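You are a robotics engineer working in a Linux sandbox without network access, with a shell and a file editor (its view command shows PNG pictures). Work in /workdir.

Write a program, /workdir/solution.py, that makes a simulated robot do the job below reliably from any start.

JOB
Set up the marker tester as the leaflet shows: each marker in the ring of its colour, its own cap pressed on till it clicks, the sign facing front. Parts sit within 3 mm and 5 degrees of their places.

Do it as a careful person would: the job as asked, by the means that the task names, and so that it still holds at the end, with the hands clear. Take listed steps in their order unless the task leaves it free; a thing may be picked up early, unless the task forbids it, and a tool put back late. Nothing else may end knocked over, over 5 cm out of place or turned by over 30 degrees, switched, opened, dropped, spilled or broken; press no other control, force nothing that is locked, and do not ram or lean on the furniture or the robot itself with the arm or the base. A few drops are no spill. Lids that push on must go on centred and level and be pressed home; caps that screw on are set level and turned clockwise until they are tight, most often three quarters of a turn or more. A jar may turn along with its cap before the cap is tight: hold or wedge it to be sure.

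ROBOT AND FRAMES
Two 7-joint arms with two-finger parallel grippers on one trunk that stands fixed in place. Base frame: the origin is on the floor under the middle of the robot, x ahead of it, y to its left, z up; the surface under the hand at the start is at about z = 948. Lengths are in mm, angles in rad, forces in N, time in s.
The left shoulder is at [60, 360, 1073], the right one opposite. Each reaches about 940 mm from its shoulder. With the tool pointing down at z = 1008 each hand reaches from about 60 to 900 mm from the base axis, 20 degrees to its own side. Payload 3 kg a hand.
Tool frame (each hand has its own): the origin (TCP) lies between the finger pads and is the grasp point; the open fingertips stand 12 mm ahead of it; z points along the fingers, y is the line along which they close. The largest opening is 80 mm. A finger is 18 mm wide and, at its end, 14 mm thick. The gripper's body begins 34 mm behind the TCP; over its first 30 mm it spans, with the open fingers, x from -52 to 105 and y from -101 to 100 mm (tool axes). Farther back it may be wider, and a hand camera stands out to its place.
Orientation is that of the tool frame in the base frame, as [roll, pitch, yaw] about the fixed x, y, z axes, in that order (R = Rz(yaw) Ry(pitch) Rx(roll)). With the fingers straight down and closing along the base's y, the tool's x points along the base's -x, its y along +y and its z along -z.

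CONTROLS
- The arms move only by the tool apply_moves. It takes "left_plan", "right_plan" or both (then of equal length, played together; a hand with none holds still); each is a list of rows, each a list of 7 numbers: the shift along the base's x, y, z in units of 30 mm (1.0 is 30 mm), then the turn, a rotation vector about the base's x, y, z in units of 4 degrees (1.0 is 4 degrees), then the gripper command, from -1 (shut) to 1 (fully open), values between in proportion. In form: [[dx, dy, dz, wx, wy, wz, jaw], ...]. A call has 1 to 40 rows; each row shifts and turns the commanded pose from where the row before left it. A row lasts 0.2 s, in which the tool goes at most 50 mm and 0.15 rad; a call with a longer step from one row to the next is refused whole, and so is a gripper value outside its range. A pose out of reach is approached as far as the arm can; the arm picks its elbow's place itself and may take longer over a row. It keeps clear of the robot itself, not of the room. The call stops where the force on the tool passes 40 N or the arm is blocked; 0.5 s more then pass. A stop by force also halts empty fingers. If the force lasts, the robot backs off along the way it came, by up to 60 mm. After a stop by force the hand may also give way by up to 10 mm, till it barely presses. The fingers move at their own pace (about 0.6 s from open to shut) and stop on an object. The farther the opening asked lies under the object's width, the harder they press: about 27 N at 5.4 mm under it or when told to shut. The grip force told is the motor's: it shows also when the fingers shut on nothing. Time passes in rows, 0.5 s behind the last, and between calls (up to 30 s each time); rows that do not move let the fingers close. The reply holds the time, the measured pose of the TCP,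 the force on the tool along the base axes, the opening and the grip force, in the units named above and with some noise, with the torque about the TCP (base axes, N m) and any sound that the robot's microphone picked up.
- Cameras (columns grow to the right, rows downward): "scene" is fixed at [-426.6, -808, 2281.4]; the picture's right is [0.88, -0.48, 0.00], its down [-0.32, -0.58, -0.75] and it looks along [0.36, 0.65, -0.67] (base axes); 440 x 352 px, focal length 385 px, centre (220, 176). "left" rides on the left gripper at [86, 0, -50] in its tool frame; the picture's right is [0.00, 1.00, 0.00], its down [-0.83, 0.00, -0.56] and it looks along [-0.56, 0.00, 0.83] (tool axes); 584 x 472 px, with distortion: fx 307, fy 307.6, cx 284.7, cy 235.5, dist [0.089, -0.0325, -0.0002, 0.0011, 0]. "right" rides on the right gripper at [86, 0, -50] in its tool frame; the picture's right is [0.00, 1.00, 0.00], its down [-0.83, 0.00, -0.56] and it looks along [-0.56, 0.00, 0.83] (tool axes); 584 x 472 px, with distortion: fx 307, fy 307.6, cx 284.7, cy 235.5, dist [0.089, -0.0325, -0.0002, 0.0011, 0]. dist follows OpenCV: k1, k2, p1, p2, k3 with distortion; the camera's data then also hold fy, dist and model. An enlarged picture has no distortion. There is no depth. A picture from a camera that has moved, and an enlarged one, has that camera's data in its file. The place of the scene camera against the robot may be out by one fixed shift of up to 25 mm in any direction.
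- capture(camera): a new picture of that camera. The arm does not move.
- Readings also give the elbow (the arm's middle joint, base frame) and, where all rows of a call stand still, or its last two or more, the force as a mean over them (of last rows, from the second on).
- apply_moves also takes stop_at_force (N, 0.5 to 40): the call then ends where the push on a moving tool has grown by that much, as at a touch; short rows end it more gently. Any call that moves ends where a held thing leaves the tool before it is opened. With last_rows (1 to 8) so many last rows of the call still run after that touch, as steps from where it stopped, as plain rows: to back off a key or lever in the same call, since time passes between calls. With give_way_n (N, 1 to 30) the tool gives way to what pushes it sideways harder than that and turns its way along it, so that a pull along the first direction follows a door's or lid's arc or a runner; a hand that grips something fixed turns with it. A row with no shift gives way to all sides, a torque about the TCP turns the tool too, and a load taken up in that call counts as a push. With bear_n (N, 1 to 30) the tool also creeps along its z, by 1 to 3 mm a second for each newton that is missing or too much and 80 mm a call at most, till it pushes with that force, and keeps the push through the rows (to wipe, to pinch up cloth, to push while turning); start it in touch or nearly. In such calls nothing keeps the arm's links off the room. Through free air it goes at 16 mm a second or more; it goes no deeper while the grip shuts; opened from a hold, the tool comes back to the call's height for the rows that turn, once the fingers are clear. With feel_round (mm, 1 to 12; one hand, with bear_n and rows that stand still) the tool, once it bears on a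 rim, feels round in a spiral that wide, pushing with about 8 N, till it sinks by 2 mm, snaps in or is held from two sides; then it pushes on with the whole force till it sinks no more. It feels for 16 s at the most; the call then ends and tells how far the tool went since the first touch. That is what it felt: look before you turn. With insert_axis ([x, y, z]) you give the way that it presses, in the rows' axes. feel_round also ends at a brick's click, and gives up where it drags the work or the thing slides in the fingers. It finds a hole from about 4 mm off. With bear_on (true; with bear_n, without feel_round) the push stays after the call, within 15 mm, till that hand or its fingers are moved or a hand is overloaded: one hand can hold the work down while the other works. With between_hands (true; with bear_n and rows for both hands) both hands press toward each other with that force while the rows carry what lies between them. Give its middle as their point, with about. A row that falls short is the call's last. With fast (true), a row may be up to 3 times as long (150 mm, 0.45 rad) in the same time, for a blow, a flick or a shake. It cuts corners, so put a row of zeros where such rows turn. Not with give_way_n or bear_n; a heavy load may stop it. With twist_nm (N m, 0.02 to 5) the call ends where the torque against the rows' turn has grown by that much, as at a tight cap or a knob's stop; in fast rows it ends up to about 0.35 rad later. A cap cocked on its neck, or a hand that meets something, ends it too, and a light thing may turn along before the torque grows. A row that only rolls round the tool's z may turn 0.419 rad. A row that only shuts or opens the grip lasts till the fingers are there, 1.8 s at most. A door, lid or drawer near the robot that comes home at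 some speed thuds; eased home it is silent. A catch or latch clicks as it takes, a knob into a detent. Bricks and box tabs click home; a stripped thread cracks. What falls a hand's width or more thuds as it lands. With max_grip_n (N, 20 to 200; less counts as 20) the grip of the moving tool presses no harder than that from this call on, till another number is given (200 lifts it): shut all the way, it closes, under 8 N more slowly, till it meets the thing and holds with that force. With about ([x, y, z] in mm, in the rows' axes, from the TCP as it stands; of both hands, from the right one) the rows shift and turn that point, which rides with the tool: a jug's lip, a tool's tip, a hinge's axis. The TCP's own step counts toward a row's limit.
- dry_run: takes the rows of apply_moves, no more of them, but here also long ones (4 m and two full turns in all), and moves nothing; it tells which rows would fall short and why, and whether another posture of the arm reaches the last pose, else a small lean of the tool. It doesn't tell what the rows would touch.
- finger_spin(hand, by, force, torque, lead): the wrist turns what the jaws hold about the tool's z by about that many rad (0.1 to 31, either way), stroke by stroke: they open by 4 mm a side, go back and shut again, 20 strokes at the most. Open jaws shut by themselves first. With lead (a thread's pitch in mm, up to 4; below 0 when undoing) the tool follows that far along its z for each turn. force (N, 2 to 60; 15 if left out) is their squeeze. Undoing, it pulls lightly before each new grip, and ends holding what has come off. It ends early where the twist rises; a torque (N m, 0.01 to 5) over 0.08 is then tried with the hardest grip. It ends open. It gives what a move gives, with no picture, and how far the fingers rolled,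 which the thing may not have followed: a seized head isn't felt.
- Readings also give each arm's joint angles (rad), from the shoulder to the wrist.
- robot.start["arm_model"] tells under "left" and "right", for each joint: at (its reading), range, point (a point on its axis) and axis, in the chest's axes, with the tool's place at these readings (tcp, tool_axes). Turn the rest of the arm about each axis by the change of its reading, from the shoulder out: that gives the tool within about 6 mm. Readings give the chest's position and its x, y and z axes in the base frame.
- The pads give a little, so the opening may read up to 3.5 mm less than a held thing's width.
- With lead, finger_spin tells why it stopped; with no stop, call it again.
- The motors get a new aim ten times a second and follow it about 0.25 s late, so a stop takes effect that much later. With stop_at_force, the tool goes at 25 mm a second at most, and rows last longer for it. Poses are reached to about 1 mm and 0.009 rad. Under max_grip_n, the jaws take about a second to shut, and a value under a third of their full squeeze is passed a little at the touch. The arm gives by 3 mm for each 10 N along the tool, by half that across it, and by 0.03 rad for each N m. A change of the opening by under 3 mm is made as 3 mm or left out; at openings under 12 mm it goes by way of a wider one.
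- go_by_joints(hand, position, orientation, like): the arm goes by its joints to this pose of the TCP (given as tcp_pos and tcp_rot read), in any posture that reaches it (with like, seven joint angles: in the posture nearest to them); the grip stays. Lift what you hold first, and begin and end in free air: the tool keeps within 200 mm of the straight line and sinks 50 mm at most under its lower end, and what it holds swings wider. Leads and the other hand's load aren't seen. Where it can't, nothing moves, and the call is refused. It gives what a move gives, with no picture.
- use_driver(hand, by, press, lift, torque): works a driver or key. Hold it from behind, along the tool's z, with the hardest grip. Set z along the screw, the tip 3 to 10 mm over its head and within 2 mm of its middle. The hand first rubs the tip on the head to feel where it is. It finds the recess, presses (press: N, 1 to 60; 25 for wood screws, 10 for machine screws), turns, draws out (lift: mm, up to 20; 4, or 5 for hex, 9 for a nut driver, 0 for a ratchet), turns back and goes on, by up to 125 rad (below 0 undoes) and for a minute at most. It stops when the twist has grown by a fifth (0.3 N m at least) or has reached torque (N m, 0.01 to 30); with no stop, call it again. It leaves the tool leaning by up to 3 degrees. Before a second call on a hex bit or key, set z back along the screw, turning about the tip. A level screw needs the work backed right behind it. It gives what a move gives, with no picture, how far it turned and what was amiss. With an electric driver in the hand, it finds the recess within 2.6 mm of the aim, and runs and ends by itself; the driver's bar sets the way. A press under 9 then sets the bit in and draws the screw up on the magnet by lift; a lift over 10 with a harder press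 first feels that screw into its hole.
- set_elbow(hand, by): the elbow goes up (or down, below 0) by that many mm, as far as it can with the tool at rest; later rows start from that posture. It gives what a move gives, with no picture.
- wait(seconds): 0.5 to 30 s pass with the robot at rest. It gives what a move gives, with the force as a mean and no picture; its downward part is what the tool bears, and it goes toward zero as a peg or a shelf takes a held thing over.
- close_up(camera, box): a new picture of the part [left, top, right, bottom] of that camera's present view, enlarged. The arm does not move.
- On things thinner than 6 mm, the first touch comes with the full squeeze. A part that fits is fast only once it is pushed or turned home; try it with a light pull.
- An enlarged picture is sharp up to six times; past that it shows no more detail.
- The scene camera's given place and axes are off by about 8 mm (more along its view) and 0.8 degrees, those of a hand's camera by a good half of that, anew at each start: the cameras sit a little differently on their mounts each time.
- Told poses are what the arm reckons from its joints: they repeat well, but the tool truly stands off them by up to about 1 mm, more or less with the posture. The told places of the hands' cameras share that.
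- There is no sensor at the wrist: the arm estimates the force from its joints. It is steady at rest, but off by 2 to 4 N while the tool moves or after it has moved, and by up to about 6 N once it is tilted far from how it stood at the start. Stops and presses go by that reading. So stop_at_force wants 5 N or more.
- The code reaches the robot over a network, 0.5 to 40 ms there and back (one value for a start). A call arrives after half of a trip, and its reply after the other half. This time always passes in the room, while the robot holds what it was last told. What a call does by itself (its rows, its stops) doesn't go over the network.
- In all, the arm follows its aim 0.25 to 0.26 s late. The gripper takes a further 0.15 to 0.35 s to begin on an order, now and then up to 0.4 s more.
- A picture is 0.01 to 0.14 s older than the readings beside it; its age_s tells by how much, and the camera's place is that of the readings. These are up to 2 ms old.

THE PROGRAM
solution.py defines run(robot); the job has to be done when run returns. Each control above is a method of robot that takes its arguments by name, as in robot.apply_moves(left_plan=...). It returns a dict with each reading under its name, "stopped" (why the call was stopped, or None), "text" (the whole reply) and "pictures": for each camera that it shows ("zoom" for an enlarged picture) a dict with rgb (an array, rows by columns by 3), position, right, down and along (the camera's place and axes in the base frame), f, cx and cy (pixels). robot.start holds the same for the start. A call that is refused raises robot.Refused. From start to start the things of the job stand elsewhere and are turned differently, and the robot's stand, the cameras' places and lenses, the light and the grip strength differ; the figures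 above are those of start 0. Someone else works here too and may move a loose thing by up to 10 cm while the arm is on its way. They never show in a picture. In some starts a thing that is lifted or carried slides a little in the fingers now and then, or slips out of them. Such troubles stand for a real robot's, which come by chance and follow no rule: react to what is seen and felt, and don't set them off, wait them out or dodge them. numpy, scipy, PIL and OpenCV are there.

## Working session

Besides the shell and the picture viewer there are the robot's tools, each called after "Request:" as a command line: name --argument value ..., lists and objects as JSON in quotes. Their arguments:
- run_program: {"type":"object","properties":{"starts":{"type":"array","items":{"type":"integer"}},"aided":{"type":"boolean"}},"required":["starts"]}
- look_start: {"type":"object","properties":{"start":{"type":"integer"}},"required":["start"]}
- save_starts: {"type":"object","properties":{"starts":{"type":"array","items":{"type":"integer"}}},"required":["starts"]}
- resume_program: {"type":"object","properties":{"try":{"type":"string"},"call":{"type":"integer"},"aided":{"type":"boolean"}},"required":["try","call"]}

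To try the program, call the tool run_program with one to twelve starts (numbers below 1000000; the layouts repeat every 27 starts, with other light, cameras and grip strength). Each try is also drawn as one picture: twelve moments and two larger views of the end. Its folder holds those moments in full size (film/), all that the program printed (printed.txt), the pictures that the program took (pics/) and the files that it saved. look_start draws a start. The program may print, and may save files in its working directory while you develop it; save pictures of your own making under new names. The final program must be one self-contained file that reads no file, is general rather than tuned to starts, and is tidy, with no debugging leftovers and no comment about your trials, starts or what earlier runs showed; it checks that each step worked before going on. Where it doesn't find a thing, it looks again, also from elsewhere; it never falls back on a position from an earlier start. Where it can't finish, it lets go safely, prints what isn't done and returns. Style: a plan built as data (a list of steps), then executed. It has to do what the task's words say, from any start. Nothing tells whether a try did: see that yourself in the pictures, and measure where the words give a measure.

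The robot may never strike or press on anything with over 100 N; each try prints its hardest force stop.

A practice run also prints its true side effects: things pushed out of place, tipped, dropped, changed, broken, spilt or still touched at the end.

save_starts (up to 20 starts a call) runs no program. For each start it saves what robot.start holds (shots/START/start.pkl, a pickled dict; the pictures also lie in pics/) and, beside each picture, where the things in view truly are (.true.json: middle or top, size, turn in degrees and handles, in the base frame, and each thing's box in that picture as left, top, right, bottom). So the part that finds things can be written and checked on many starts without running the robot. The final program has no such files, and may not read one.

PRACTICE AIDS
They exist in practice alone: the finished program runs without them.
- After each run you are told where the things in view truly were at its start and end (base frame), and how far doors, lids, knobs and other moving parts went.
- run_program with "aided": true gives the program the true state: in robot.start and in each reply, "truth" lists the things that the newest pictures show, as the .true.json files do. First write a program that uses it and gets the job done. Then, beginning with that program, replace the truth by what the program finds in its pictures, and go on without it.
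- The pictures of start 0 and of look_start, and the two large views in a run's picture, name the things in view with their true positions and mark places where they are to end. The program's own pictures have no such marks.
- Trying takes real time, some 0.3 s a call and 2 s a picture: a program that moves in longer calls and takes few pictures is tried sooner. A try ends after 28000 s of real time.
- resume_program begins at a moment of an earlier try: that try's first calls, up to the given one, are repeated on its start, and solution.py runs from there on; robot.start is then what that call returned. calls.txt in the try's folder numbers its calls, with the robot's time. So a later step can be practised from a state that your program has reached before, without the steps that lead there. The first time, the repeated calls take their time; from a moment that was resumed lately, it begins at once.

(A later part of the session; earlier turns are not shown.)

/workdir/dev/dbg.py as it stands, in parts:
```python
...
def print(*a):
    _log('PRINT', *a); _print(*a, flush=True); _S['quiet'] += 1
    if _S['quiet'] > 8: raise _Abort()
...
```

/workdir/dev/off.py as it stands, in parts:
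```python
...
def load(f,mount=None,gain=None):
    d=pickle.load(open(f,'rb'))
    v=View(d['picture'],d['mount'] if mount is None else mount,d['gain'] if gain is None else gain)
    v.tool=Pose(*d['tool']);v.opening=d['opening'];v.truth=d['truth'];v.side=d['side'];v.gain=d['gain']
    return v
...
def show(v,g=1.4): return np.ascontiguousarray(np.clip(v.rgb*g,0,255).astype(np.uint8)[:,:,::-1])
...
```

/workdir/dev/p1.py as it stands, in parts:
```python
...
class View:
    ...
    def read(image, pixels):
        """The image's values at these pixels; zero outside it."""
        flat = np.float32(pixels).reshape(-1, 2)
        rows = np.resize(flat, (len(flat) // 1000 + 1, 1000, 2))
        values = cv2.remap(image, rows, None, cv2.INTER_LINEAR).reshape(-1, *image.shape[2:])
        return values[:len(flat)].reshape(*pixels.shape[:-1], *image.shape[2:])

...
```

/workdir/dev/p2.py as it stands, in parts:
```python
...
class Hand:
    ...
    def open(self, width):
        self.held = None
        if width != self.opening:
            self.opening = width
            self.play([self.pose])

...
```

```bash
cd /workdir && python3 - <<'E'
import pickle,glob,re
for n in range(56,69):
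    t=pickle.load(open('/workdir/runs/014_start0/v%03d.pkl'%n,'rb'))['truth']
    s=[(x.get('centre'),x['yaw']) for x in t if 'stand' in x['name']]
    m=sorted(x['centre'][:2] for x in t if x['name']=='tester marker')
    print(n,s,m)
E
awk -F'[][]' '{split($2,a," "); if (a[1]>=496 && a[1]<=540) print}' runs/014_start0/log.txt | cut -c1-200
```

```text
56 [([741.0, 60.0, 986.0], -90.0)] [[708.0, 8.0], [708.0, 60.0], [708.0, 112.0], [754.0, 8.0], [754.0, 60.0], [754.0, 112.0]]
57 [([741.0, 60.0, 986.0], -90.0)] [[708.0, 8.0], [708.0, 60.0], [708.0, 112.0], [754.0, 8.0], [754.0, 60.0], [754.0, 112.0]]
58 [([741.0, 60.0, 986.0], -90.0)] [[708.0, 8.0], [708.0, 60.0], [708.0, 112.0], [754.0, 8.0], [754.0, 60.0], [754.0, 112.0]]
59 [([741.0, 60.0, 986.0], -90.0)] [[708.0, 8.0], [708.0, 60.0], [708.0, 112.0], [754.0, 8.0], [754.0, 60.0], [754.0, 112.0]]
60 [([741.0, 60.0, 986.0], -90.0)] [[708.0, 8.0], [708.0, 60.0], [708.0, 112.0], [754.0, 8.0], [754.0, 60.0], [754.0, 112.0]]
61 [([741.0, 60.0, 986.0], -90.0)] [[708.0, 8.0], [708.0, 60.0], [708.0, 112.0], [754.0, 8.0], [754.0, 60.0], [754.0, 112.0]]
62 [([742.0, 60.0, 986.0], -90.0)] [[709.0, 60.0], [709.0, 112.0], [710.0, 8.0], [755.0, 113.0], [756.0, 8.0], [756.0, 60.0]]
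63 [([742.0, 60.0, 986.0], -90.0)] [[709.0, 60.0], [709.0, 112.0], [710.0, 8.0], [755.0, 113.0], [756.0, 8.0], [756.0, 60.0]]
64 [([742.0, 60.0, 986.0], -90.0)] [[709.0, 60.0], [709.0, 112.0], [710.0, 8.0], [755.0, 113.0], [756.0, 8.0], [756.0, 60.0]]
65 [([742.0, 60.0, 986.0], -90.0)] [[709.0, 60.0], [709.0, 112.0], [710.0, 8.0], [755.0, 113.0], [756.0, 8.0], [756.0, 60.0]]
66 [([742.0, 60.0, 986.0], -90.0)] [[709.0, 60.0], [709.0, 112.0], [710.0, 8.0], [755.0, 113.0], [756.0, 8.0], [756.0, 60.0]]
67 [([742.0, 60.0, 986.0], -90.0)] [[709.0, 60.0], [709.0, 112.0], [710.0, 8.0], [755.0, 113.0], [756.0, 8.0], [756.0, 60.0]]
68 [([742.0, 60.0, 986.0], -90.0)] [[709.0, 60.0], [709.0, 112.0], [710.0, 8.0], [755.0, 113.0], [756.0, 8.0], [756.0, 60.0]]
[  496 1016]       fit f198 v[59] green q0.80 m0.38 shift [ 0.8 -0.7  0.2] turn [-0.3  0.6 -0. ]
[  496 1016]       fit f199 v[59] green q0.54 m0.57 shift [-0.4  1.1  0.3] turn [ 0.2  0.3 -0. ]
[  496 1016]    sight_held_rod -> goal off [0.1 0.8 0.3] held green cap at [ 708.4    8.6 1128.7] tilt 1.0 head 44 err [ 1.4  0.6 -0.3] (tilt 1 yaw 30.0)
[  501 1031]    feel -> touched=False off [-0.2 -0.2  2.4] F [3.3, -3.0, 2.9]
[  501 1040]    heard snap call 360
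[  503 1040]    press_down -> at [ 704.7    7.5 1096.9] F [3.7, -3.4, 21.8]
[  508 1051]    put_in_place -> DONE green cap at [ 707.9    7.7 1082.3] tilt 0.0 head 0 err [  0.9  -0.3 -46.7] (tilt 1 yaw 30.0)
[  508 1051] put_in_place red cap call 363
[  515 1061]    look -> v60 right [ 709.6  -45.4 1170.8] az -60 tilt 21 elbow [282.0, -247.1, 1283.8]
[  515 1061]       fit f200 v[60] red q0.83 m0.44 shift [ 0.2 -0.3  0.2] turn [-0.1 -0.3 -0. ]
[  515 1061]       fit f201 v[60] red q0.41 m0.73 shift [0.  0.1 1.4] turn [ 1.7  0.  -0. ]
[  515 1061]       fit f202 v[60] red q0.37 m0.75 shift [-0.  -0.2 -1. ] turn [1. 0. 0.]
[  515 1061]    refit -> (np.True_, 'red cap at [ 774.  -155.3  969.3] tilt 90.0 head 91 err [-0.  -0.3  0.3] (tilt 90 yaw 90.0)')
[  515 1061]       fit f203 v[60] red q0.83 m0.37 shift [ 0.5 -0.1  0.1] turn [-0.3 -0.7  0. ]
[  515 1061]       fit f204 v[60] red q0.74 m0.49 shift [-0.5 -0.3  0.4] turn [-0.1  1.   0. ]
[  515 1061]    mouth_evidence -> 1.17
[  515 1061]    tell_ends -> (np.True_, 'red cap at [ 774.  -155.3  969.3] tilt 90.0 head 91 err [-0.  -0.3  0.3] (tilt 90 yaw 90.0)')
[  515 1062]    choose_transfer -> red cap final=False right cost 15.9 open 35 pick [ 773.8 -141.8  974.6] az -69 tilt -0 place [598.2  44.4 974.6] az -19 tilt -0
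[  521 1071]       fit f205 v[61] red q0.85 m0.38 shift [ 0.3  0.  -0.5] turn [ 0.6 -0.3 -0. ]
[  521 1071]       fit f206 v[61] red q0.50 m0.63 shift [0.1 0.2 2.5] turn [ 0.8 -0.  -0. ]
[  521 1071]       fit f207 v[61] red q0.48 m0.63 shift [-0.   0.2 -1.3] turn [ 1.3  0.  -0. ]
[  521 1071]    refit -> (np.True_, 'red cap at [ 774.2 -155.8  969.3] tilt 90.0 head 90 err [ 0.2 -0.8  0.3] (tilt 90 yaw 90.0)')
[  524 1077]    feel -> touched=False off [ 0.4 -0.   0.4] F [1.7, -1.8, -0.9]
[  525 1080]    grip -> opening 18.5 at [ 772.2 -143.1  974.4] off [-1.9 -0.8 -0.2] elbow [332.1, -318.0, 1249.0] call 374
[  537 1106]    feel -> touched=False off [-0.7 -0.6  0. ] F [1.6, -0.9, -0.7]
[  539 1110]    choose_transfer -> red cap final=True left cost 10.5 open 28 pick [597.7  43.8 975.8] az 161 tilt -45 place [ 700.4  114.4 1095.5] az -19 tilt 45
```

```bash
cd /workdir && awk '$2>=520 && $2<=553' runs/014_start0/calls.txt; cat > solution.py <<'E'
def run(robot):
    r = robot.capture(camera='scene')
    print({k: v for k, v in r.items() if 'tcp' in k})
    print([(t['name'], t.get('centre')) for t in r['truth'] if 'stand' in t['name'] or 'cap' in t['name']])
E
```

```text
370 520.6 s apply_moves
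371 520.6 s close_up
372 521.7 s apply_moves
373 524.4 s apply_moves
374 525.3 s apply_moves
375 526.8 s apply_moves
376 526.9 s dry_run
377 534.0 s apply_moves
378 536.7 s apply_moves
379 537.8 s apply_moves
380 539.3 s apply_moves
381 540.7 s apply_moves
382 540.7 s dry_run
383 544.6 s apply_moves
384 544.6 s dry_run
385 552.3 s apply_moves
386 552.4 s close_up
387 552.5 s dry_run
```

Request:
resume_program --try "014_start0" --call 377 --aided true

```text
start 0: the program ran to its end; ended at 534 s after 1 calls; force stops 0; side effects: tester cap red is still touched; picture: runs/018_start0/film.png
truly, at the start (base frame, mm): tester marker middle [790.0, 235.0, 1022.0], turned -90.0 degrees; tester marker middle [720.0, 235.0, 1022.0], turned -90.0 degrees; tester marker middle [790.0, 295.0, 1022.0], turned -90.0 degrees; tester marker middle [650.0, 235.0, 1022.0], turned -90.0 degrees; tester marker middle [720.0, 295.0, 1022.0], turned -90.0 degrees; tester marker middle [650.0, 295.0, 1022.0], turned -90.0 degrees; marker sign middle [755.0, -221.0, 1046.0], turned 180.0 degrees; marker cap middle [773.0, -155.0, 969.0], turned 0.0 degrees; marker cap middle [638.0, -114.0, 969.0], turned -88.0 degrees; marker cap middle [720.0, -95.0, 982.0], turned -90.0 degrees; marker cap middle [790.0, -95.0, 982.0], turned -90.0 degrees; marker cap middle [650.0, -155.0, 982.0], turned -90.0 degrees; marker cap middle [720.0, -155.0, 982.0], turned -90.0 degrees; kitchen scale tare button middle [619.0, 530.0, 967.0], slid to -0.0 (shut 0.0, open 2.0); marker kit board middle [725.0, 60.0, 965.0], turned -90.0 degrees; wooden marker stand middle [741.0, 60.0, 986.0], turned -90.0 degrees
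truly, at the end (base frame, mm): tester marker middle [709.0, 112.0, 1030.0], turned -129.0 degrees; tester marker middle [709.0, 60.0, 1030.0], turned -100.0 degrees; tester marker middle [710.0, 8.0, 1030.0], turned -60.0 degrees; tester marker middle [755.0, 113.0, 1050.0], turned -129.0 degrees; tester marker middle [756.0, 60.0, 1050.0], turned -80.0 degrees; tester marker middle [756.0, 8.0, 1050.0], turned -70.0 degrees; marker sign middle [757.0, -221.0, 1046.0], turned -180.0 degrees; marker cap middle [613.0, 40.0, 1014.0], turned 76.0 degrees; marker cap middle [709.0, 60.0, 1082.0], turned -133.0 degrees; marker cap middle [710.0, 8.0, 1082.0], turned -61.0 degrees; marker cap middle [755.0, 113.0, 1102.0], turned -89.0 degrees; marker cap middle [756.0, 60.0, 1102.0], turned -70.0 degrees; marker cap middle [756.0, 8.0, 1102.0], turned -90.0 degrees; marker kit board middle [726.0, 60.0, 965.0], turned -90.0 degrees; wooden marker stand middle [742.0, 60.0, 986.0], turned -90.0 degrees; notes kit board middle [550.0, 143.0, 706.0], turned -90.0 degrees
truly, parts that move: kitchen scale tare button slides from 0 (shut) to 2 (open) mm: -0 at the start, -0 to -0 on the way, -0 at the end
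{}
[('marker cap', [613.0, 40.0, 1014.0]), ('marker cap', [709.0, 60.0, 1082.0]), ('marker cap', [710.0, 8.0, 1082.0]), ('marker cap', [755.0, 113.0, 1102.0]), ('marker cap', [756.0, 60.0, 1102.0]), ('marker cap', [756.0, 8.0, 1102.0]), ('wooden marker stand', [742.0, 60.0, 986.0])]
```

```bash
cd /workdir && cat > /tmp/t2.py <<'E'
exec(open('/workdir/dev/off.py').read())
ims=[]
for run,ns in (('014_start0',(69,70,73,74)),):
    for n in ns:
        v=load(f'/workdir/runs/{run}/v%03d.pkl'%n); im=cv2.resize(show(v),(584,472))[::-1,::-1].copy(); ims.append(im)
cv2.imwrite('/tmp/m.png',np.vstack([np.hstack(ims[:2]),np.hstack(ims[2:])]))
E
python3 /tmp/t2.py; grep "calibrate ->" runs/014_start*/log.txt | cut -c1-260
```

```text
runs/014_start0/log.txt:[   46   74]    calibrate -> kit [741.   59.7 959.6] yaw -0.12 L [0.51, 0.87, 4.29, -0.26, 0.36, -0.04] R [1.42, -0.14, -5.52, 0.31, -0.12, 0.47] gains [1.31, 1.42, 1.52] [0.87, 0.87, 0.88] ['blue', 'purple', 'black', 'red', 'orange', '
runs/014_start1/log.txt:[   50   76]    calibrate -> kit [740.9 159.5 959.6] yaw -0.11 L [0.05, 6.02, -0.88, -0.02, -0.08, -0.25] R [1.63, -4.74, -8.85, -0.12, -0.15, -0.34] gains [0.93, 0.93, 0.87] [0.99, 1.02, 0.96] ['blue', 'purple', 'black', 'red', 'orange
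runs/014_start3/log.txt:[   46   71]    calibrate -> kit [741.1 110.2 959.5] yaw -0.21 L [3.01, 1.64, -4.68, -0.15, 0.26, 0.27] R [2.3, -1.83, 9.32, 0.15, 0.87, 0.06] gains [0.96, 1.03, 1.03] [0.88, 0.85, 0.81] ['blue', 'purple', 'black', 'red', 'orange', 'gre
```

View /tmp/m.png

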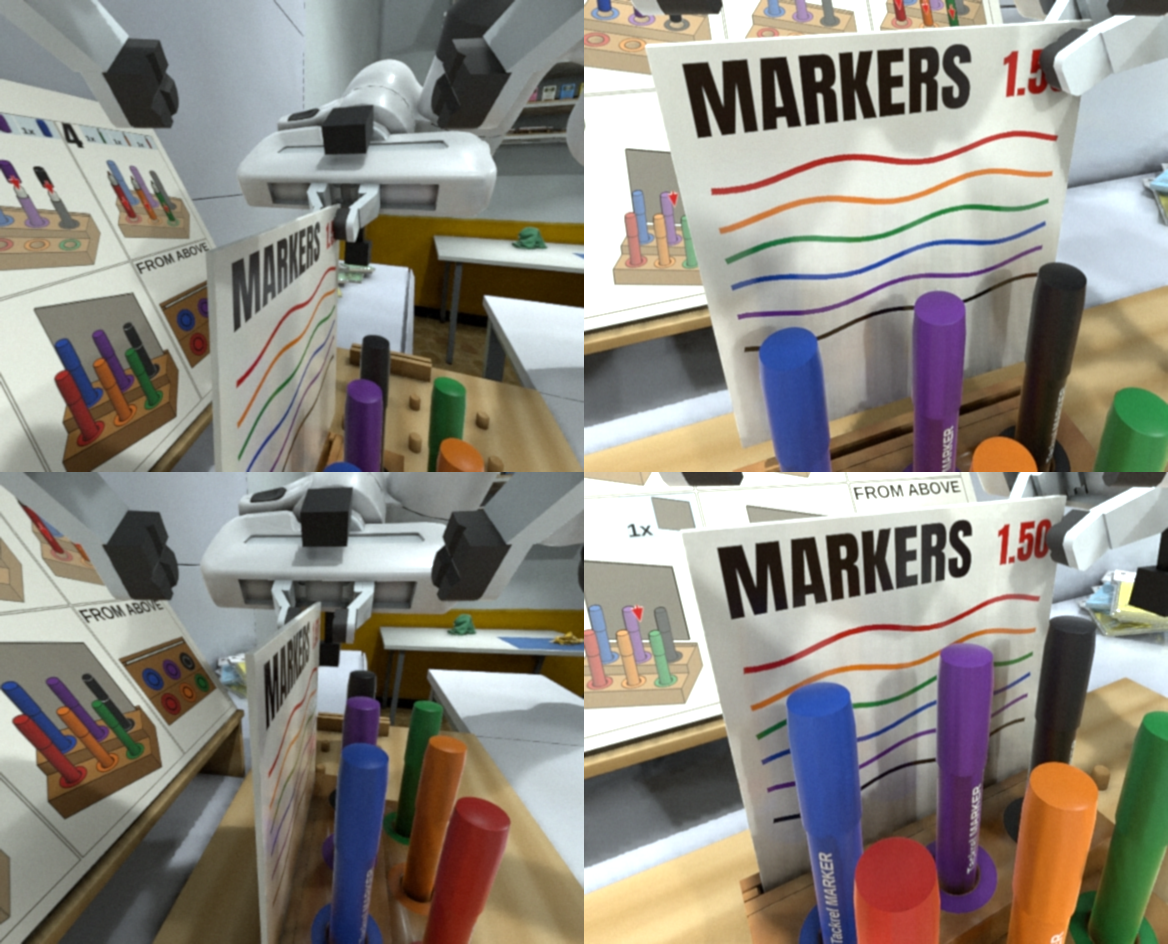

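```bash
cd /workdir && wc -l dev/*.py && cat dev/build.sh && cat dev/p1.py
```

```text
   15 dev/collect.py
   33 dev/colstat.py
   96 dev/dbg.py
   47 dev/geo.py
   19 dev/held.py
   21 dev/layouts.py
   48 dev/lib.py
   13 dev/mont.py
   40 dev/off.py
  513 dev/p1.py
  236 dev/p2.py
  426 dev/p3.py
  266 dev/p4.py
   49 dev/plancheck.py
   21 dev/prof.py
   29 dev/rect.py
   38 dev/vis0.py
 1910 total
cd /workdir; cat dev/p1.py dev/p2.py dev/p3.py dev/p4.py > solution.py
[ "$1" = final ] || cat dev/dbg.py >> solution.py
python3 -c "import ast;ast.parse(open('/workdir/solution.py').read())" && wc -l solution.py
"""Sets up the marker tester in the leaflet's order: back row of markers, their caps, front row, their caps, sign.

Lengths are in mm and angles in degrees. Everything is found with the hand cameras, which are first calibrated on
the stand's rings. Grips and routes are chosen against a model of the hand and of what has been seen.
"""
import itertools
from dataclasses import dataclass

import cv2
import numpy as np
from scipy.ndimage import gaussian_filter1d, maximum_filter
from scipy.optimize import least_squares
from scipy.spatial import ConvexHull
from scipy.spatial.transform import Rotation

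# ---------------------------------------------------------------- geometry

UP = np.array([0.0, 0.0, 1.0])
DOWN = np.diag([-1.0, 1.0, -1.0])


class Trouble(Exception):
    """A check failed; the step has to be tried afresh."""


class NoRoute(Trouble):
    """An arm can't get to a pose; it has not moved."""


def unit(v):
    return v / np.maximum(np.linalg.norm(v, axis=-1, keepdims=True), 1e-9)


def dot(a, b):
    return np.sum(a * b, axis=-1)


def turn(vector):
    """Rotation matrices from rotation vectors."""
    return Rotation.from_rotvec(np.array(vector, float), degrees=True).as_matrix()


def about(axis, angle):
    """Rotation matrices about the x, y or z axis."""
    return turn(np.multiply.outer(angle, np.eye(3)["xyz".index(axis)]))


def turn_vector(R):
    return Rotation.from_matrix(R).as_rotvec(degrees=True)


def swing(a, b):
    """The shortest rotation vector that takes direction a to direction b."""
    normal = np.cross(a, b) + [0.0, 1e-7, 0.0]
    return unit(normal) * np.degrees(np.arctan2(np.linalg.norm(normal, axis=-1), dot(a, b)))[..., None]


def heading(v):
    return np.degrees(np.arctan2(v[..., 1], v[..., 0]))


def wrap(angle):
    return (angle + 180) % 360 - 180


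def pointing(azimuth, tilt):
    """The tool's orientation with the fingers tilted from straight down toward an azimuth, the camera below them."""
    return about("z", azimuth) @ about("y", -np.asarray(tilt, float)) @ DOWN


def grid(*axes):
    """All combinations of the given values, one to a row."""
    return np.stack(np.meshgrid(*axes, indexing="ij"), -1).reshape(-1, len(axes)).astype(float)


class Pose:
    """A rigid placement, or a batch of them."""

    def __init__(self, p=(0, 0, 0), R=np.eye(3)):
        self.p, self.R = np.asarray(p, float), np.asarray(R, float)

    def __matmul__(self, other):
        return Pose(self.p + np.einsum("...ij,...j->...i", self.R, other.p), self.R @ other.R)

    def __call__(self, points):
        return np.asarray(points, float) @ self.R.T + self.p

    def __getitem__(self, index):
        return Pose(self.p[index], self.R[index])

    @property
    def axis(self):
        return self.R[..., 2]

    def inverse(self):
        back = np.swapaxes(self.R, -1, -2)
        return Pose(-np.einsum("...ij,...j->...i", back, self.p), back)

    def raised(self, by):
        return Pose(self.p + np.multiply.outer(by, UP), self.R)

    def nudged(self, change, pivot=(0, 0, 0)):
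        """Shifted along and turned about its own axes, the turn being about a pivot."""
        R = turn(change[3:])
        return self @ Pose(change[:3] + pivot - R @ pivot, R)


def batch(poses):
    return Pose([pose.p for pose in poses], [pose.R for pose in poses])


def lathe(profile, sides=32):
    """Points on a body of revolution given as (height, radius) pairs."""
    angles = np.linspace(0, 2 * np.pi, sides, endpoint=False)
    return np.array([(r * np.cos(a), r * np.sin(a), h) for h, r in profile for a in angles])


def block(xs, ys, zs, spacing):
    """Points on the top and the sides of a box."""
    points = grid(*(np.linspace(lo, hi, int(np.ceil((hi - lo) / spacing)) + 1) for lo, hi in (xs, ys, zs)))
    return points[np.isin(points[:, 0], xs) | np.isin(points[:, 1], ys) | (points[:, 2] == zs[1])]


# ---------------------------------------------------------------- the kit's shapes
# The kit's frame lies under the middle of the stand, on the board; x points to its back, y to the left.

TABLE_HEIGHT, BOARD_THICKNESS = 948.0, 11.0
BOARD = ((-171, 139), (-310, 310), (-BOARD_THICKNESS, 0))
TIERS = [((-58, -10), (-85, 85), (0, 35)), ((-10, 58), (-85, 85), (0, 55))]
RACK = ((-117, 74), (148, 260), (0, 24))
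NEST = ((-68, 68), (-96, 96), (0, 7))
HOLDER = ((-40, 68), (-292, -268), (0, 24))
PEGS = grid((-91, -21, 49), (-215, -155), (0,))
RINGS = np.array([(x, y, z) for x, z in ((13, 55), (-33, 35)) for y in (52, 0, -52)], float)
ROWS = (range(0, 3), range(3, 6))
RING_OUTSIDE, RING_INSIDE, HOLE_DEPTH = 18.4, 11.1, 27.5
SLOT_FLOOR, SLOT_DEPTH = np.array([49.0, 0.0, 35.0]), 20.0
BARREL_LENGTH, MARKER_LENGTH, CAP_LENGTH = 92.0, 127.0, 46.4
SIGN_HALF_WIDTH, SIGN_HEIGHT = 77.0, 175.0

FIXTURES = np.vstack(
    [block(*box, 7) for box in TIERS] + [block(*box, 10) for box in (RACK, NEST, HOLDER)]
    + [peg + lathe([(7, 6.1), (13, 6.1), (14.3, 4)], 12) for peg in PEGS]
    + [grid((137,), range(-170, 291, 12), (30, 55, 78))]
    + [grid((150 + 0.72 * rise,), range(-170, 291, 20), (80 + rise,)) for rise in range(0, 270, 20)])
STORES = np.vstack([block(*RACK[:2], (0, MARKER_LENGTH), 14), block((-66, 94), HOLDER[1], (0, SIGN_HEIGHT), 14)])


@dataclass(frozen=True, eq=False)
class Shape:
    """A part's form. Its z runs up from the end that goes in first; the sign's print faces its -x."""
    name: str
    length: float          # of the coloured body
    width: float           # between the fingers
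    outline: np.ndarray    # corners of the coloured body
    surface: np.ndarray    # points on the whole part
    core: tuple            # the whole part as a rounded box: middle, half sizes, radius


MARKER = Shape("marker", BARREL_LENGTH, 18.0, lathe([(0.2, 8), (1.2, 8.85), (91.3, 8.85), (92, 8.4)]),
               lathe([(h, 9) for h in np.linspace(0, 92, 12)] + [(100, 7.3), (108, 7.3), (119, 3.3), (127, 1)], 10),
               ((0, 0, 63.5), (0, 0, 58), 9.0))
NECK, NIB = lathe([(92, 7.25), (108, 7.25), (118.5, 3)]), lathe([(118.5, 2.3), (122, 2.3), (127, 0.6)], 12)
CAP = Shape("cap", CAP_LENGTH, 19.5, lathe([(0.3, 9.75), (35, 9.75), (46.1, 8.95)]),
            lathe([(h, 9.75) for h in np.linspace(0, 46.4, 8)] + [(46.4, 4)], 14),
            ((0, 0, 23.2), (0, 0, 17), 10.0))
SIGN = Shape("sign", SIGN_HEIGHT, 3.0, grid((-1.5, 1.5), (-SIGN_HALF_WIDTH, SIGN_HALF_WIDTH), (0, SIGN_HEIGHT)),
             grid((0,), np.linspace(-SIGN_HALF_WIDTH, SIGN_HALF_WIDTH, 21), np.linspace(0, SIGN_HEIGHT, 23)),
             ((0, 0, SIGN_HEIGHT / 2), (1.5, SIGN_HALF_WIDTH, SIGN_HEIGHT / 2), 0.0))


@dataclass(eq=False)
class Part:
    shape: Shape
    colour: str = None
    ring: int = None
    pose: Pose = None      # where it was last seen or felt
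    known: bool = False    # whether it is believed to be there still
    ends_known: bool = False
    done: bool = False
    troubles: int = 0

    def __str__(self):
        return " ".join(filter(None, (self.colour, self.shape.name)))

    @property
    def middle(self):
        return self.pose((0, 0, self.shape.length / 2))

    @property
    def upright(self):
        return abs(self.pose.axis[2]) > 0.7

    @property
    def bodies(self):
        """The convex pieces that show in a picture, as corners and colour."""
        return [(self.shape.outline, self.colour)] + [(NECK, "white"), (NIB, self.colour)] * (self.shape is MARKER)


def end_for_end(pose, shape):
    return pose @ Pose((0, 0, shape.length), about("x", 180))


def inside(box, points, margin=0.0):
    (x0, x1), (y0, y1), _ = box
    x, y = points[..., 0], points[..., 1]
    return (x > x0 - margin) & (x < x1 + margin) & (y > y0 - margin) & (y < y1 + margin)


def support_height(points):
    """The height of what lies under points of the kit's frame."""
    height = np.full(points.shape[:-1], -BOARD_THICKNESS)
    for box in (BOARD, RACK, *TIERS):
        height[inside(box, points)] = box[2][1]
    return height


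# ---------------------------------------------------------------- vision

BOARD_RGB = np.array([130.0, 112.0, 79.0])
HUES = {"red": (1, 16, 0.45), "orange": (26, 8, 0.7), "green": (120, 45, 0.24),
        "blue": (225, 26, 0.24), "purple": (293, 38, 0.22)}    # middle, half range, least saturation
COLOURS = (*HUES, "black")


def ramp(value, middle, width):
    return np.clip(0.5 + (value - middle) / width, 0, 1)


class View:
    """A picture with its camera's corrected pose and colour balance."""

    def __init__(self, picture, mount=np.zeros(6), gain=1.0):
        left, _, right = np.linalg.svd(np.array([picture[k] for k in ("right", "down", "along")]).T)
        self.picture = picture
        self.told = Pose(picture["position"], left @ right)
        self.camera = self.told.nudged(mount)
        self.rgb = cv2.GaussianBlur(np.float32(picture["rgb"] * gain), (0, 0), 0.6)
        self.maps = {}

    def project(self, points, camera=None):
        lens, local = self.picture, (camera or self.camera).inverse()(points)
        x, y = (local[..., i] / np.maximum(local[..., 2], 1.0) for i in (0, 1))
        if "dist" in lens:
            k1, k2, p1, p2, k3 = lens["dist"]
            rr = np.minimum(x * x + y * y, 2.0)
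            bulge = 1 + rr * (k1 + rr * (k2 + rr * k3))
            x, y = (x * bulge + 2 * p1 * x * y + p2 * (rr + 2 * x * x),
                    y * bulge + 2 * p2 * x * y + p1 * (rr + 2 * y * y))
        return np.stack([lens["f"] * x + lens["cx"], lens.get("fy", lens["f"]) * y + lens["cy"]], -1)

    def scale(self, points):
        """Pixels per mm at these points."""
        return self.picture["f"] / np.maximum(dot(points - self.camera.p, self.camera.axis), 1.0)

    def shows(self, pixels, border=2):
        return np.all((pixels >= border) & (pixels <= np.array(self.rgb.shape[1::-1]) - 1 - border), axis=-1)

    @staticmethod
    def read(image, pixels):
        """The image's values at these pixels; zero outside it."""
        flat = np.float32(pixels).reshape(-1, 2)
        rows = np.resize(flat, (len(flat) // 1000 + 1, 1000, 2))
        values = cv2.remap(image, rows, None, cv2.INTER_LINEAR).reshape(-1, *image.shape[2:])
        return values[:len(flat)].reshape(*pixels.shape[:-1], *image.shape[2:])

    def likeness(self, colour):
        """For each pixel, from 0 to 1, how well it shows this colour."""
        if colour not in self.maps:
            hue, saturation, value = cv2.split(cv2.cvtColor(self.rgb / 255, cv2.COLOR_RGB2HSV))
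            value, chroma = value * 255, value * saturation * 255
            if colour == "black":
                mirrors_wood = abs(hue - 37) < 15
                like = ramp(-value, -58, 20) * ramp(-chroma, np.where(mirrors_wood, -28, -19), 10)
            elif colour == "white":
                like = ramp(value, 65, 20) * ramp(-saturation, -0.25, 0.1)
            else:
                middle, spread, least = HUES[colour.removeprefix("shaded ")]
                like = ramp(-abs(wrap(hue - middle)), -spread, 6) * ramp(saturation, least, 0.12)
                like *= ramp(value, 62, 30) if colour == "orange" else ramp(chroma, 11, 6)
            self.maps[colour] = np.float32(like)
        return self.maps[colour]

    def share(self, colour, points):
        return self.read(self.likeness(colour), self.project(points))


def silhouette(view, bodies, pose, spacing):
    """For each convex body: its colour, points on its outline that no nearer body hides, and their outward normals."""
    nearer, eye = [], pose.inverse()(view.camera.p)
    for corners, colour in sorted(bodies, key=lambda body: max(body[0][:, 2].min() - eye[2], eye[2] - body[0][:, 2].max())):
        pixels = view.project(pose(corners))
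        hull = ConvexHull(pixels, qhull_options="QJ")
        ring = np.append(hull.vertices, hull.vertices[0])
        edges = np.diff(pixels[ring], axis=0)
        along = np.append(0, np.cumsum(np.linalg.norm(edges, axis=1))) / view.scale(pose(corners.mean(0)))
        at = np.linspace(0, along[-1], int(np.clip(along[-1] / spacing, 4, 200)), endpoint=False)
        points = np.stack([np.interp(at, along, corners[ring, i]) for i in range(3)], 1)
        normals = unit(edges[np.searchsorted(along, at, "right") - 1, ::-1] * (1, -1))
        spots = view.project(pose(points))
        free = view.shows(spots, 6)
        for sides in nearer:
            free &= (spots @ sides[:, :2].T + sides[:, 2]).max(1) > 2
        nearer.append(hull.equations)
        yield colour, points[free], normals[free]


def find_edges(view, points, normals, colour, reach):
    """Looks up to `reach` mm along the normals for the body's edge. Gives the pixels found and which are trustworthy."""
    scale = np.median(view.scale(points))
    half = int(2 * max(reach * scale, 1.5)) + 6
    steps = 0.5 * np.arange(-half, half + 1)
    start = view.project(points)
    lines = start[:, None] + normals[:, None] * steps[:, None]
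    if colour and reach > 1:
        strength = -60 * gaussian_filter1d(view.read(view.likeness(colour), lines), 2.5, axis=1, order=1)
    else:
        strength = np.linalg.norm(gaussian_filter1d(view.read(view.rgb, lines), 2, axis=1, order=1), axis=2)
    peak = 4 + (strength * (1 - 0.3 * (steps / steps[-1]) ** 2))[:, 4:-4].argmax(1)
    before, best, after = (strength[np.arange(len(points)), peak + i] for i in (-1, 0, 1))
    offset = steps[peak] + 0.25 * (before - after) / np.minimum(before - 2 * best + after, -1e-6)
    good = (best >= np.maximum(before, after)) & (best > 1.2) & view.shows(lines[:, [0, -1]], 0).all(1)
    found = start + normals * np.where(good, offset, 0)[:, None]
    if colour:
        within = found[:, None] - normals[:, None] * (1.5 + scale * np.array([[0.5], [1.5], [2.5], [4]]))
        good &= view.read(view.likeness(colour), within).max(1) > 0.4
    return found, good


def evened(start, found, normals, limit):
    """Edges found on a rod's two flanks, without the error in its width that their gloss brings."""
    wider, side = dot(found - start, normals), dot(normals, normals[:1]) > 0
    if min(side.sum(), (~side).sum()) < 3:
        return found
    return found - normals * np.clip((np.median(wider[side]) + np.median(wider[~side])) / 2, -limit, limit)


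@dataclass
class Fit:
    pose: Pose
    quality: float = 0.0    # the share of the outline in view that has an edge where the pose puts it
    ends: float = 0.0       # the same share at that end of a rod which fits worse
    misfit: float = 1.0


def fit(views, bodies, guess, spread, reaches=(5, 2.5, 1.2, 0.7), usable=None, start=None):
    """Moves a set of convex bodies (corners, colour) until their outlines lie on the edges in the pictures.

    `spread` tells how far the pose may be from the guess, along and about its own axes, and `usable` picks
    the points of the outline that nothing hides. A rod's flanks only tell where its axis is, not how near.
    """
    everything = np.vstack([corners for corners, _ in bodies])
    pivot, spacing = everything.mean(0), np.linalg.norm(np.ptp(everything, axis=0)) / 60
    change = np.zeros(6) if start is None else start
    for reach in reaches:
        pose, seen, tally = guess.nudged(change, pivot), [], []
        for view in views:
            for colour, points, normals in silhouette(view, bodies, pose, spacing):
                placed = pose(points)
                keep = usable(view, placed) if usable and len(points) else np.ones(len(points), bool)
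                if not keep.any():
                    continue
                found, good = find_edges(view, placed, normals, colour, reach)
                pixels, scale = view.project(placed), view.scale(placed)[:, None]
                flank = ~np.isin(points[:, 2], everything[:, 2]) & (np.hypot(*points.T[:2]) < 10)
                good, glossy = good & keep, good & keep & flank
                found[glossy] = evened(pixels[glossy], found[glossy], normals[glossy], 0.7 * scale[glossy])
                points[flank, :2] = 0
                found += view.project(pose(points)) - pixels
                seen.append((view, points[good], found[good], (normals / (scale + 1.3))[good]))
                tally.append((keep, good, keep & ~flank & (points[:, 2] < 10), keep & ~flank & (points[:, 2] > 10)))
        if sum(len(points) for _, points, _, _ in seen) < 12:
            return Fit(guess)

        def gaps(trial):
            moved = guess.nudged(trial, pivot)
            return np.concatenate([dot(view.project(moved(points)) - found, weights)
                                   for view, points, found, weights in seen])

        def residuals(trial):
            gap = gaps(trial) / (0.25 * reach)
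            return np.append(0.5 * np.sign(gap) * np.sqrt(np.log1p(gap * gap)), trial / spread)

        change = least_squares(residuals, change, method="lm", max_nfev=120).x
    keep, good, *ends = np.hstack(tally)
    gap, total = abs(gaps(change)), max(keep.sum(), 0.6 * len(keep), 50 * len(views))
    return Fit(guess.nudged(change, pivot), np.sum(gap < 0.5) / total,
               min((np.sum(gap[end[good]] < 0.5) + 1) / (end.sum() + 2) for end in ends),
               1 - np.sum(np.exp(-(gap / 0.3) ** 2)) / total)


def ring_band(radius, centre=(0, 0, 0)):
    return lathe([(0, radius)], 16) + centre


def search_stand(view):
    """The stand's rough pose in a wide picture, from its pattern of six rings, or None."""
    step = 2.0
    xs, ys = np.arange(380, 940, step), np.arange(-560, 600, step)
    marked = np.maximum.reduce([view.likeness(colour) for colour in COLOURS])
    radius = step * np.hypot(*np.mgrid[-13:14, -13:14])
    band = np.float32((radius > RING_INSIDE + 1) & (radius < RING_OUTSIDE - 1))
    around = np.float32((radius > RING_OUTSIDE + 2) & (radius < RING_OUTSIDE + 7))
    level, ringness = TABLE_HEIGHT + BOARD_THICKNESS, {}
    for z in set(RINGS[:, 2]):
        plan = view.read(marked, view.project(grid(xs, ys, (level + z,)))).reshape(len(xs), len(ys))
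        ringness[z] = cv2.filter2D(plan, -1, band / band.sum() - around / around.sum())
    best, pose = 0.42, None
    for yaw in range(-60, 61, 3):
        offsets = np.rint(RINGS @ about("z", yaw).T / step).astype(int)
        score = np.mean([np.roll(ringness[ring[2]], -offset[:2], (0, 1)) for ring, offset in zip(RINGS, offsets)], 0)
        i, j = np.unravel_index(score.argmax(), score.shape)
        if score[i, j] > best:
            best, pose = score[i, j], Pose((xs[i], ys[j], level), about("z", yaw))
    return pose


def read_ring_colours(view, kit):
    """Gives each ring the colour that it shows, each colour once."""
    shares = [{colour: view.share(colour, kit(ring_band(14.7, ring))).mean() for colour in COLOURS} for ring in RINGS]
    return max(itertools.permutations(COLOURS), key=lambda order: sum(s[c] for s, c in zip(shares, order)))


def rod_pattern(part):
    """What a picture of a rod should and should not show: colour, weight, places along it and to its sides."""
    length, radius = part.shape.length, part.shape.width / 2
    body, beside = length * np.linspace(0.1, 0.9, 5), (-radius - 4, radius + 4)
    pattern = [(part.colour, 1.0, grid(body, (-0.7 * radius, 0, 0.7 * radius))), (part.colour, -0.6, grid(body, beside))]
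    if part.shape is CAP:
        return pattern + [(part.colour, -0.3, grid((-11, length + 11), (0,)))]
    return pattern + [("white", 0.6, grid((98, 107), (-4, 4))), ("white", -0.3, grid((100, 112), beside)),
                      ("white", -0.3, grid((70, 80), (-6, 6))), (part.colour, 0.3, grid((120, 123), (0,)))]


def search_rod(views, part, kit, others):
    """Rough poses of a marker or cap, the likeliest first. `others` are things of its colour that are accounted for."""
    maps = [{colour: view.likeness(colour).copy() for colour in (part.colour, "white")} for view in views]
    for (view, like), corners in itertools.product(zip(views, maps), others):
        if np.all(view.scale(corners) < 30):
            cv2.fillConvexPoly(like[part.colour], cv2.convexHull(np.int32(view.project(corners))), 0.15)
    spots = grid(np.arange(-290, 150, 3), np.arange(-420, 420, 3), (0,))
    floor, anchor = support_height(spots), 0.85 * BARREL_LENGTH if part.shape is MARKER else CAP_LENGTH / 2
    yaws = range(0, 360 if part.shape is MARKER else 180, 10)
    options = [(floor + part.shape.width / 2, [about("z", yaw) @ about("y", 90) for yaw in yaws]),
               (np.where(inside(RACK, spots) & (part.shape is MARKER), 0, floor) + anchor, [np.eye(3)])]
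    found = []
    for height, turns in options:
        anchors = kit(spots + np.outer(height, UP))
        pixels = [view.project(anchors) for view in views]
        lit = np.prod([(view.read(cv2.blur(like[part.colour], (9, 9)), at) + 0.1) * view.shows(at)
                       for view, like, at in zip(views, maps, pixels)], 0) ** (1 / len(views))
        anchors = anchors[np.argsort(-lit)[:min(1200, np.sum(lit > 0.2))]]
        for R in turns if len(anchors) else ():
            axis, score = R[:, 2], 0
            for (view, like), (colour, weight, places) in itertools.product(zip(views, maps), rod_pattern(part)):
                across = unit(np.cross(anchors - view.camera.p, axis))
                points = anchors + (places[:, :1, None] - anchor) * axis + places[:, 1:, None] * across
                score += weight * view.read(like[colour], view.project(points)).mean(0) / len(views)
            found.append((score.max(), Pose(anchors[score.argmax()] - anchor * axis, R)))
    return [pose for score, pose in sorted(found, key=lambda item: -item[0])[:3] if score > 0.3]


def fit_held_rod(view, part, guess):
    """The pose of a rod in the camera's own fingers, or None. If it has slid or tipped, its ends show how far."""
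    shape, colour = part.shape, "shaded orange" if part.colour == "orange" else part.colour
    eye, grip = guess.inverse()([view.camera.p, view.tool.p])
    slide, tip = grid(np.linspace(-14, 14, 57), np.linspace(-21, 21, 85) if shape is MARKER else (0,)).T
    tipped = about("y", tip)
    poses = guess @ Pose(grip - tipped @ grip + slide[:, None] * tipped[..., 2], tipped)
    near_side = about("z", heading(eye) + np.arange(-45, 46, 15))[..., 0] * (shape.width / 2 - 0.5)

    def at(image, *heights):
        points = np.vstack([near_side + h * UP for h in heights])
        return view.read(image, view.project(poses.p[:, None] + points @ np.swapaxes(poses.R, 1, 2)))

    score = -np.hypot(slide, tip) / 100
    for end, inward in ((0, 1), (shape.length, -1)):
        step = np.linalg.norm(at(view.rgb, end + inward) - at(view.rgb, end - inward), axis=2)
        score += np.tanh(np.median(step, axis=1) / 30) * at(view.likeness(colour), *end + inward * np.array((1, 3, 6))).mean(1)
    peaks = np.nonzero(score == maximum_filter(score.reshape(57, -1), 5).ravel())[0]
    best, to_beat = None, 0.65
    for start in [guess, *(poses[i] for i in peaks[np.argsort(-score[peaks])[:10]])]:
        found = fit([view], [(shape.outline, colour), *part.bodies[1:]], start, np.array([0.7, 0.4, 1.5, 0.7, 1.5, 0.01]),
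                    (1, 1, 0.5), past_fingers)
        if found.quality + found.ends > to_beat:
            best, to_beat = found.pose, found.quality + found.ends + 0.1
            if found.quality > 0.7 and found.ends > 0.55:
                break
    return best


def mouth_evidence(views, part, usable):
    """Above zero where the cap's mouth is at the end where its pose has it; a size of one or more is a clear sign.

    A mouth is darker than its rim, and the closed end tapers.
    """
    sides = (part.pose, end_for_end(part.pose, CAP))
    fits = [fit(views, part.bodies, side, np.array([1, 1, 1, 2, 2, 0.01]), (0.7, 0.7), usable) for side in sides]
    evidence = (fits[1].misfit - fits[0].misfit) / 0.1
    for view, (sign, side) in itertools.product(views, zip((1, -1), sides)):
        facing = dot(unit(side.p - view.camera.p), side.axis)
        bore, rim = side(lathe([(0, 2), (0, 4), (0, 6)], 24)), side(lathe([(0, 8.4)], 24))
        if facing > 0.35 and view.shows(view.project(side.p), 20) and usable(view, bore).mean() > 0.8:
            bore, rim = (view.read(view.rgb, view.project(points)).sum(1) for points in (bore, rim))
            darkness = 1 - np.percentile(bore, 30) / np.median(rim)
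            evidence += sign * facing * np.clip((darkness - 0.14) / 0.1, -1, 1)
    return evidence


def shows_print(views, pose):
    """Whether the sign's face in these views, its -x one, bears the coloured strokes."""
    face = pose(grid((-1.5,), range(-55, 56, 2), range(60, 150)))
    return sum(view.share(colour, face).mean() for view in views for colour in ("red", "green", "blue")) > 0.02
```

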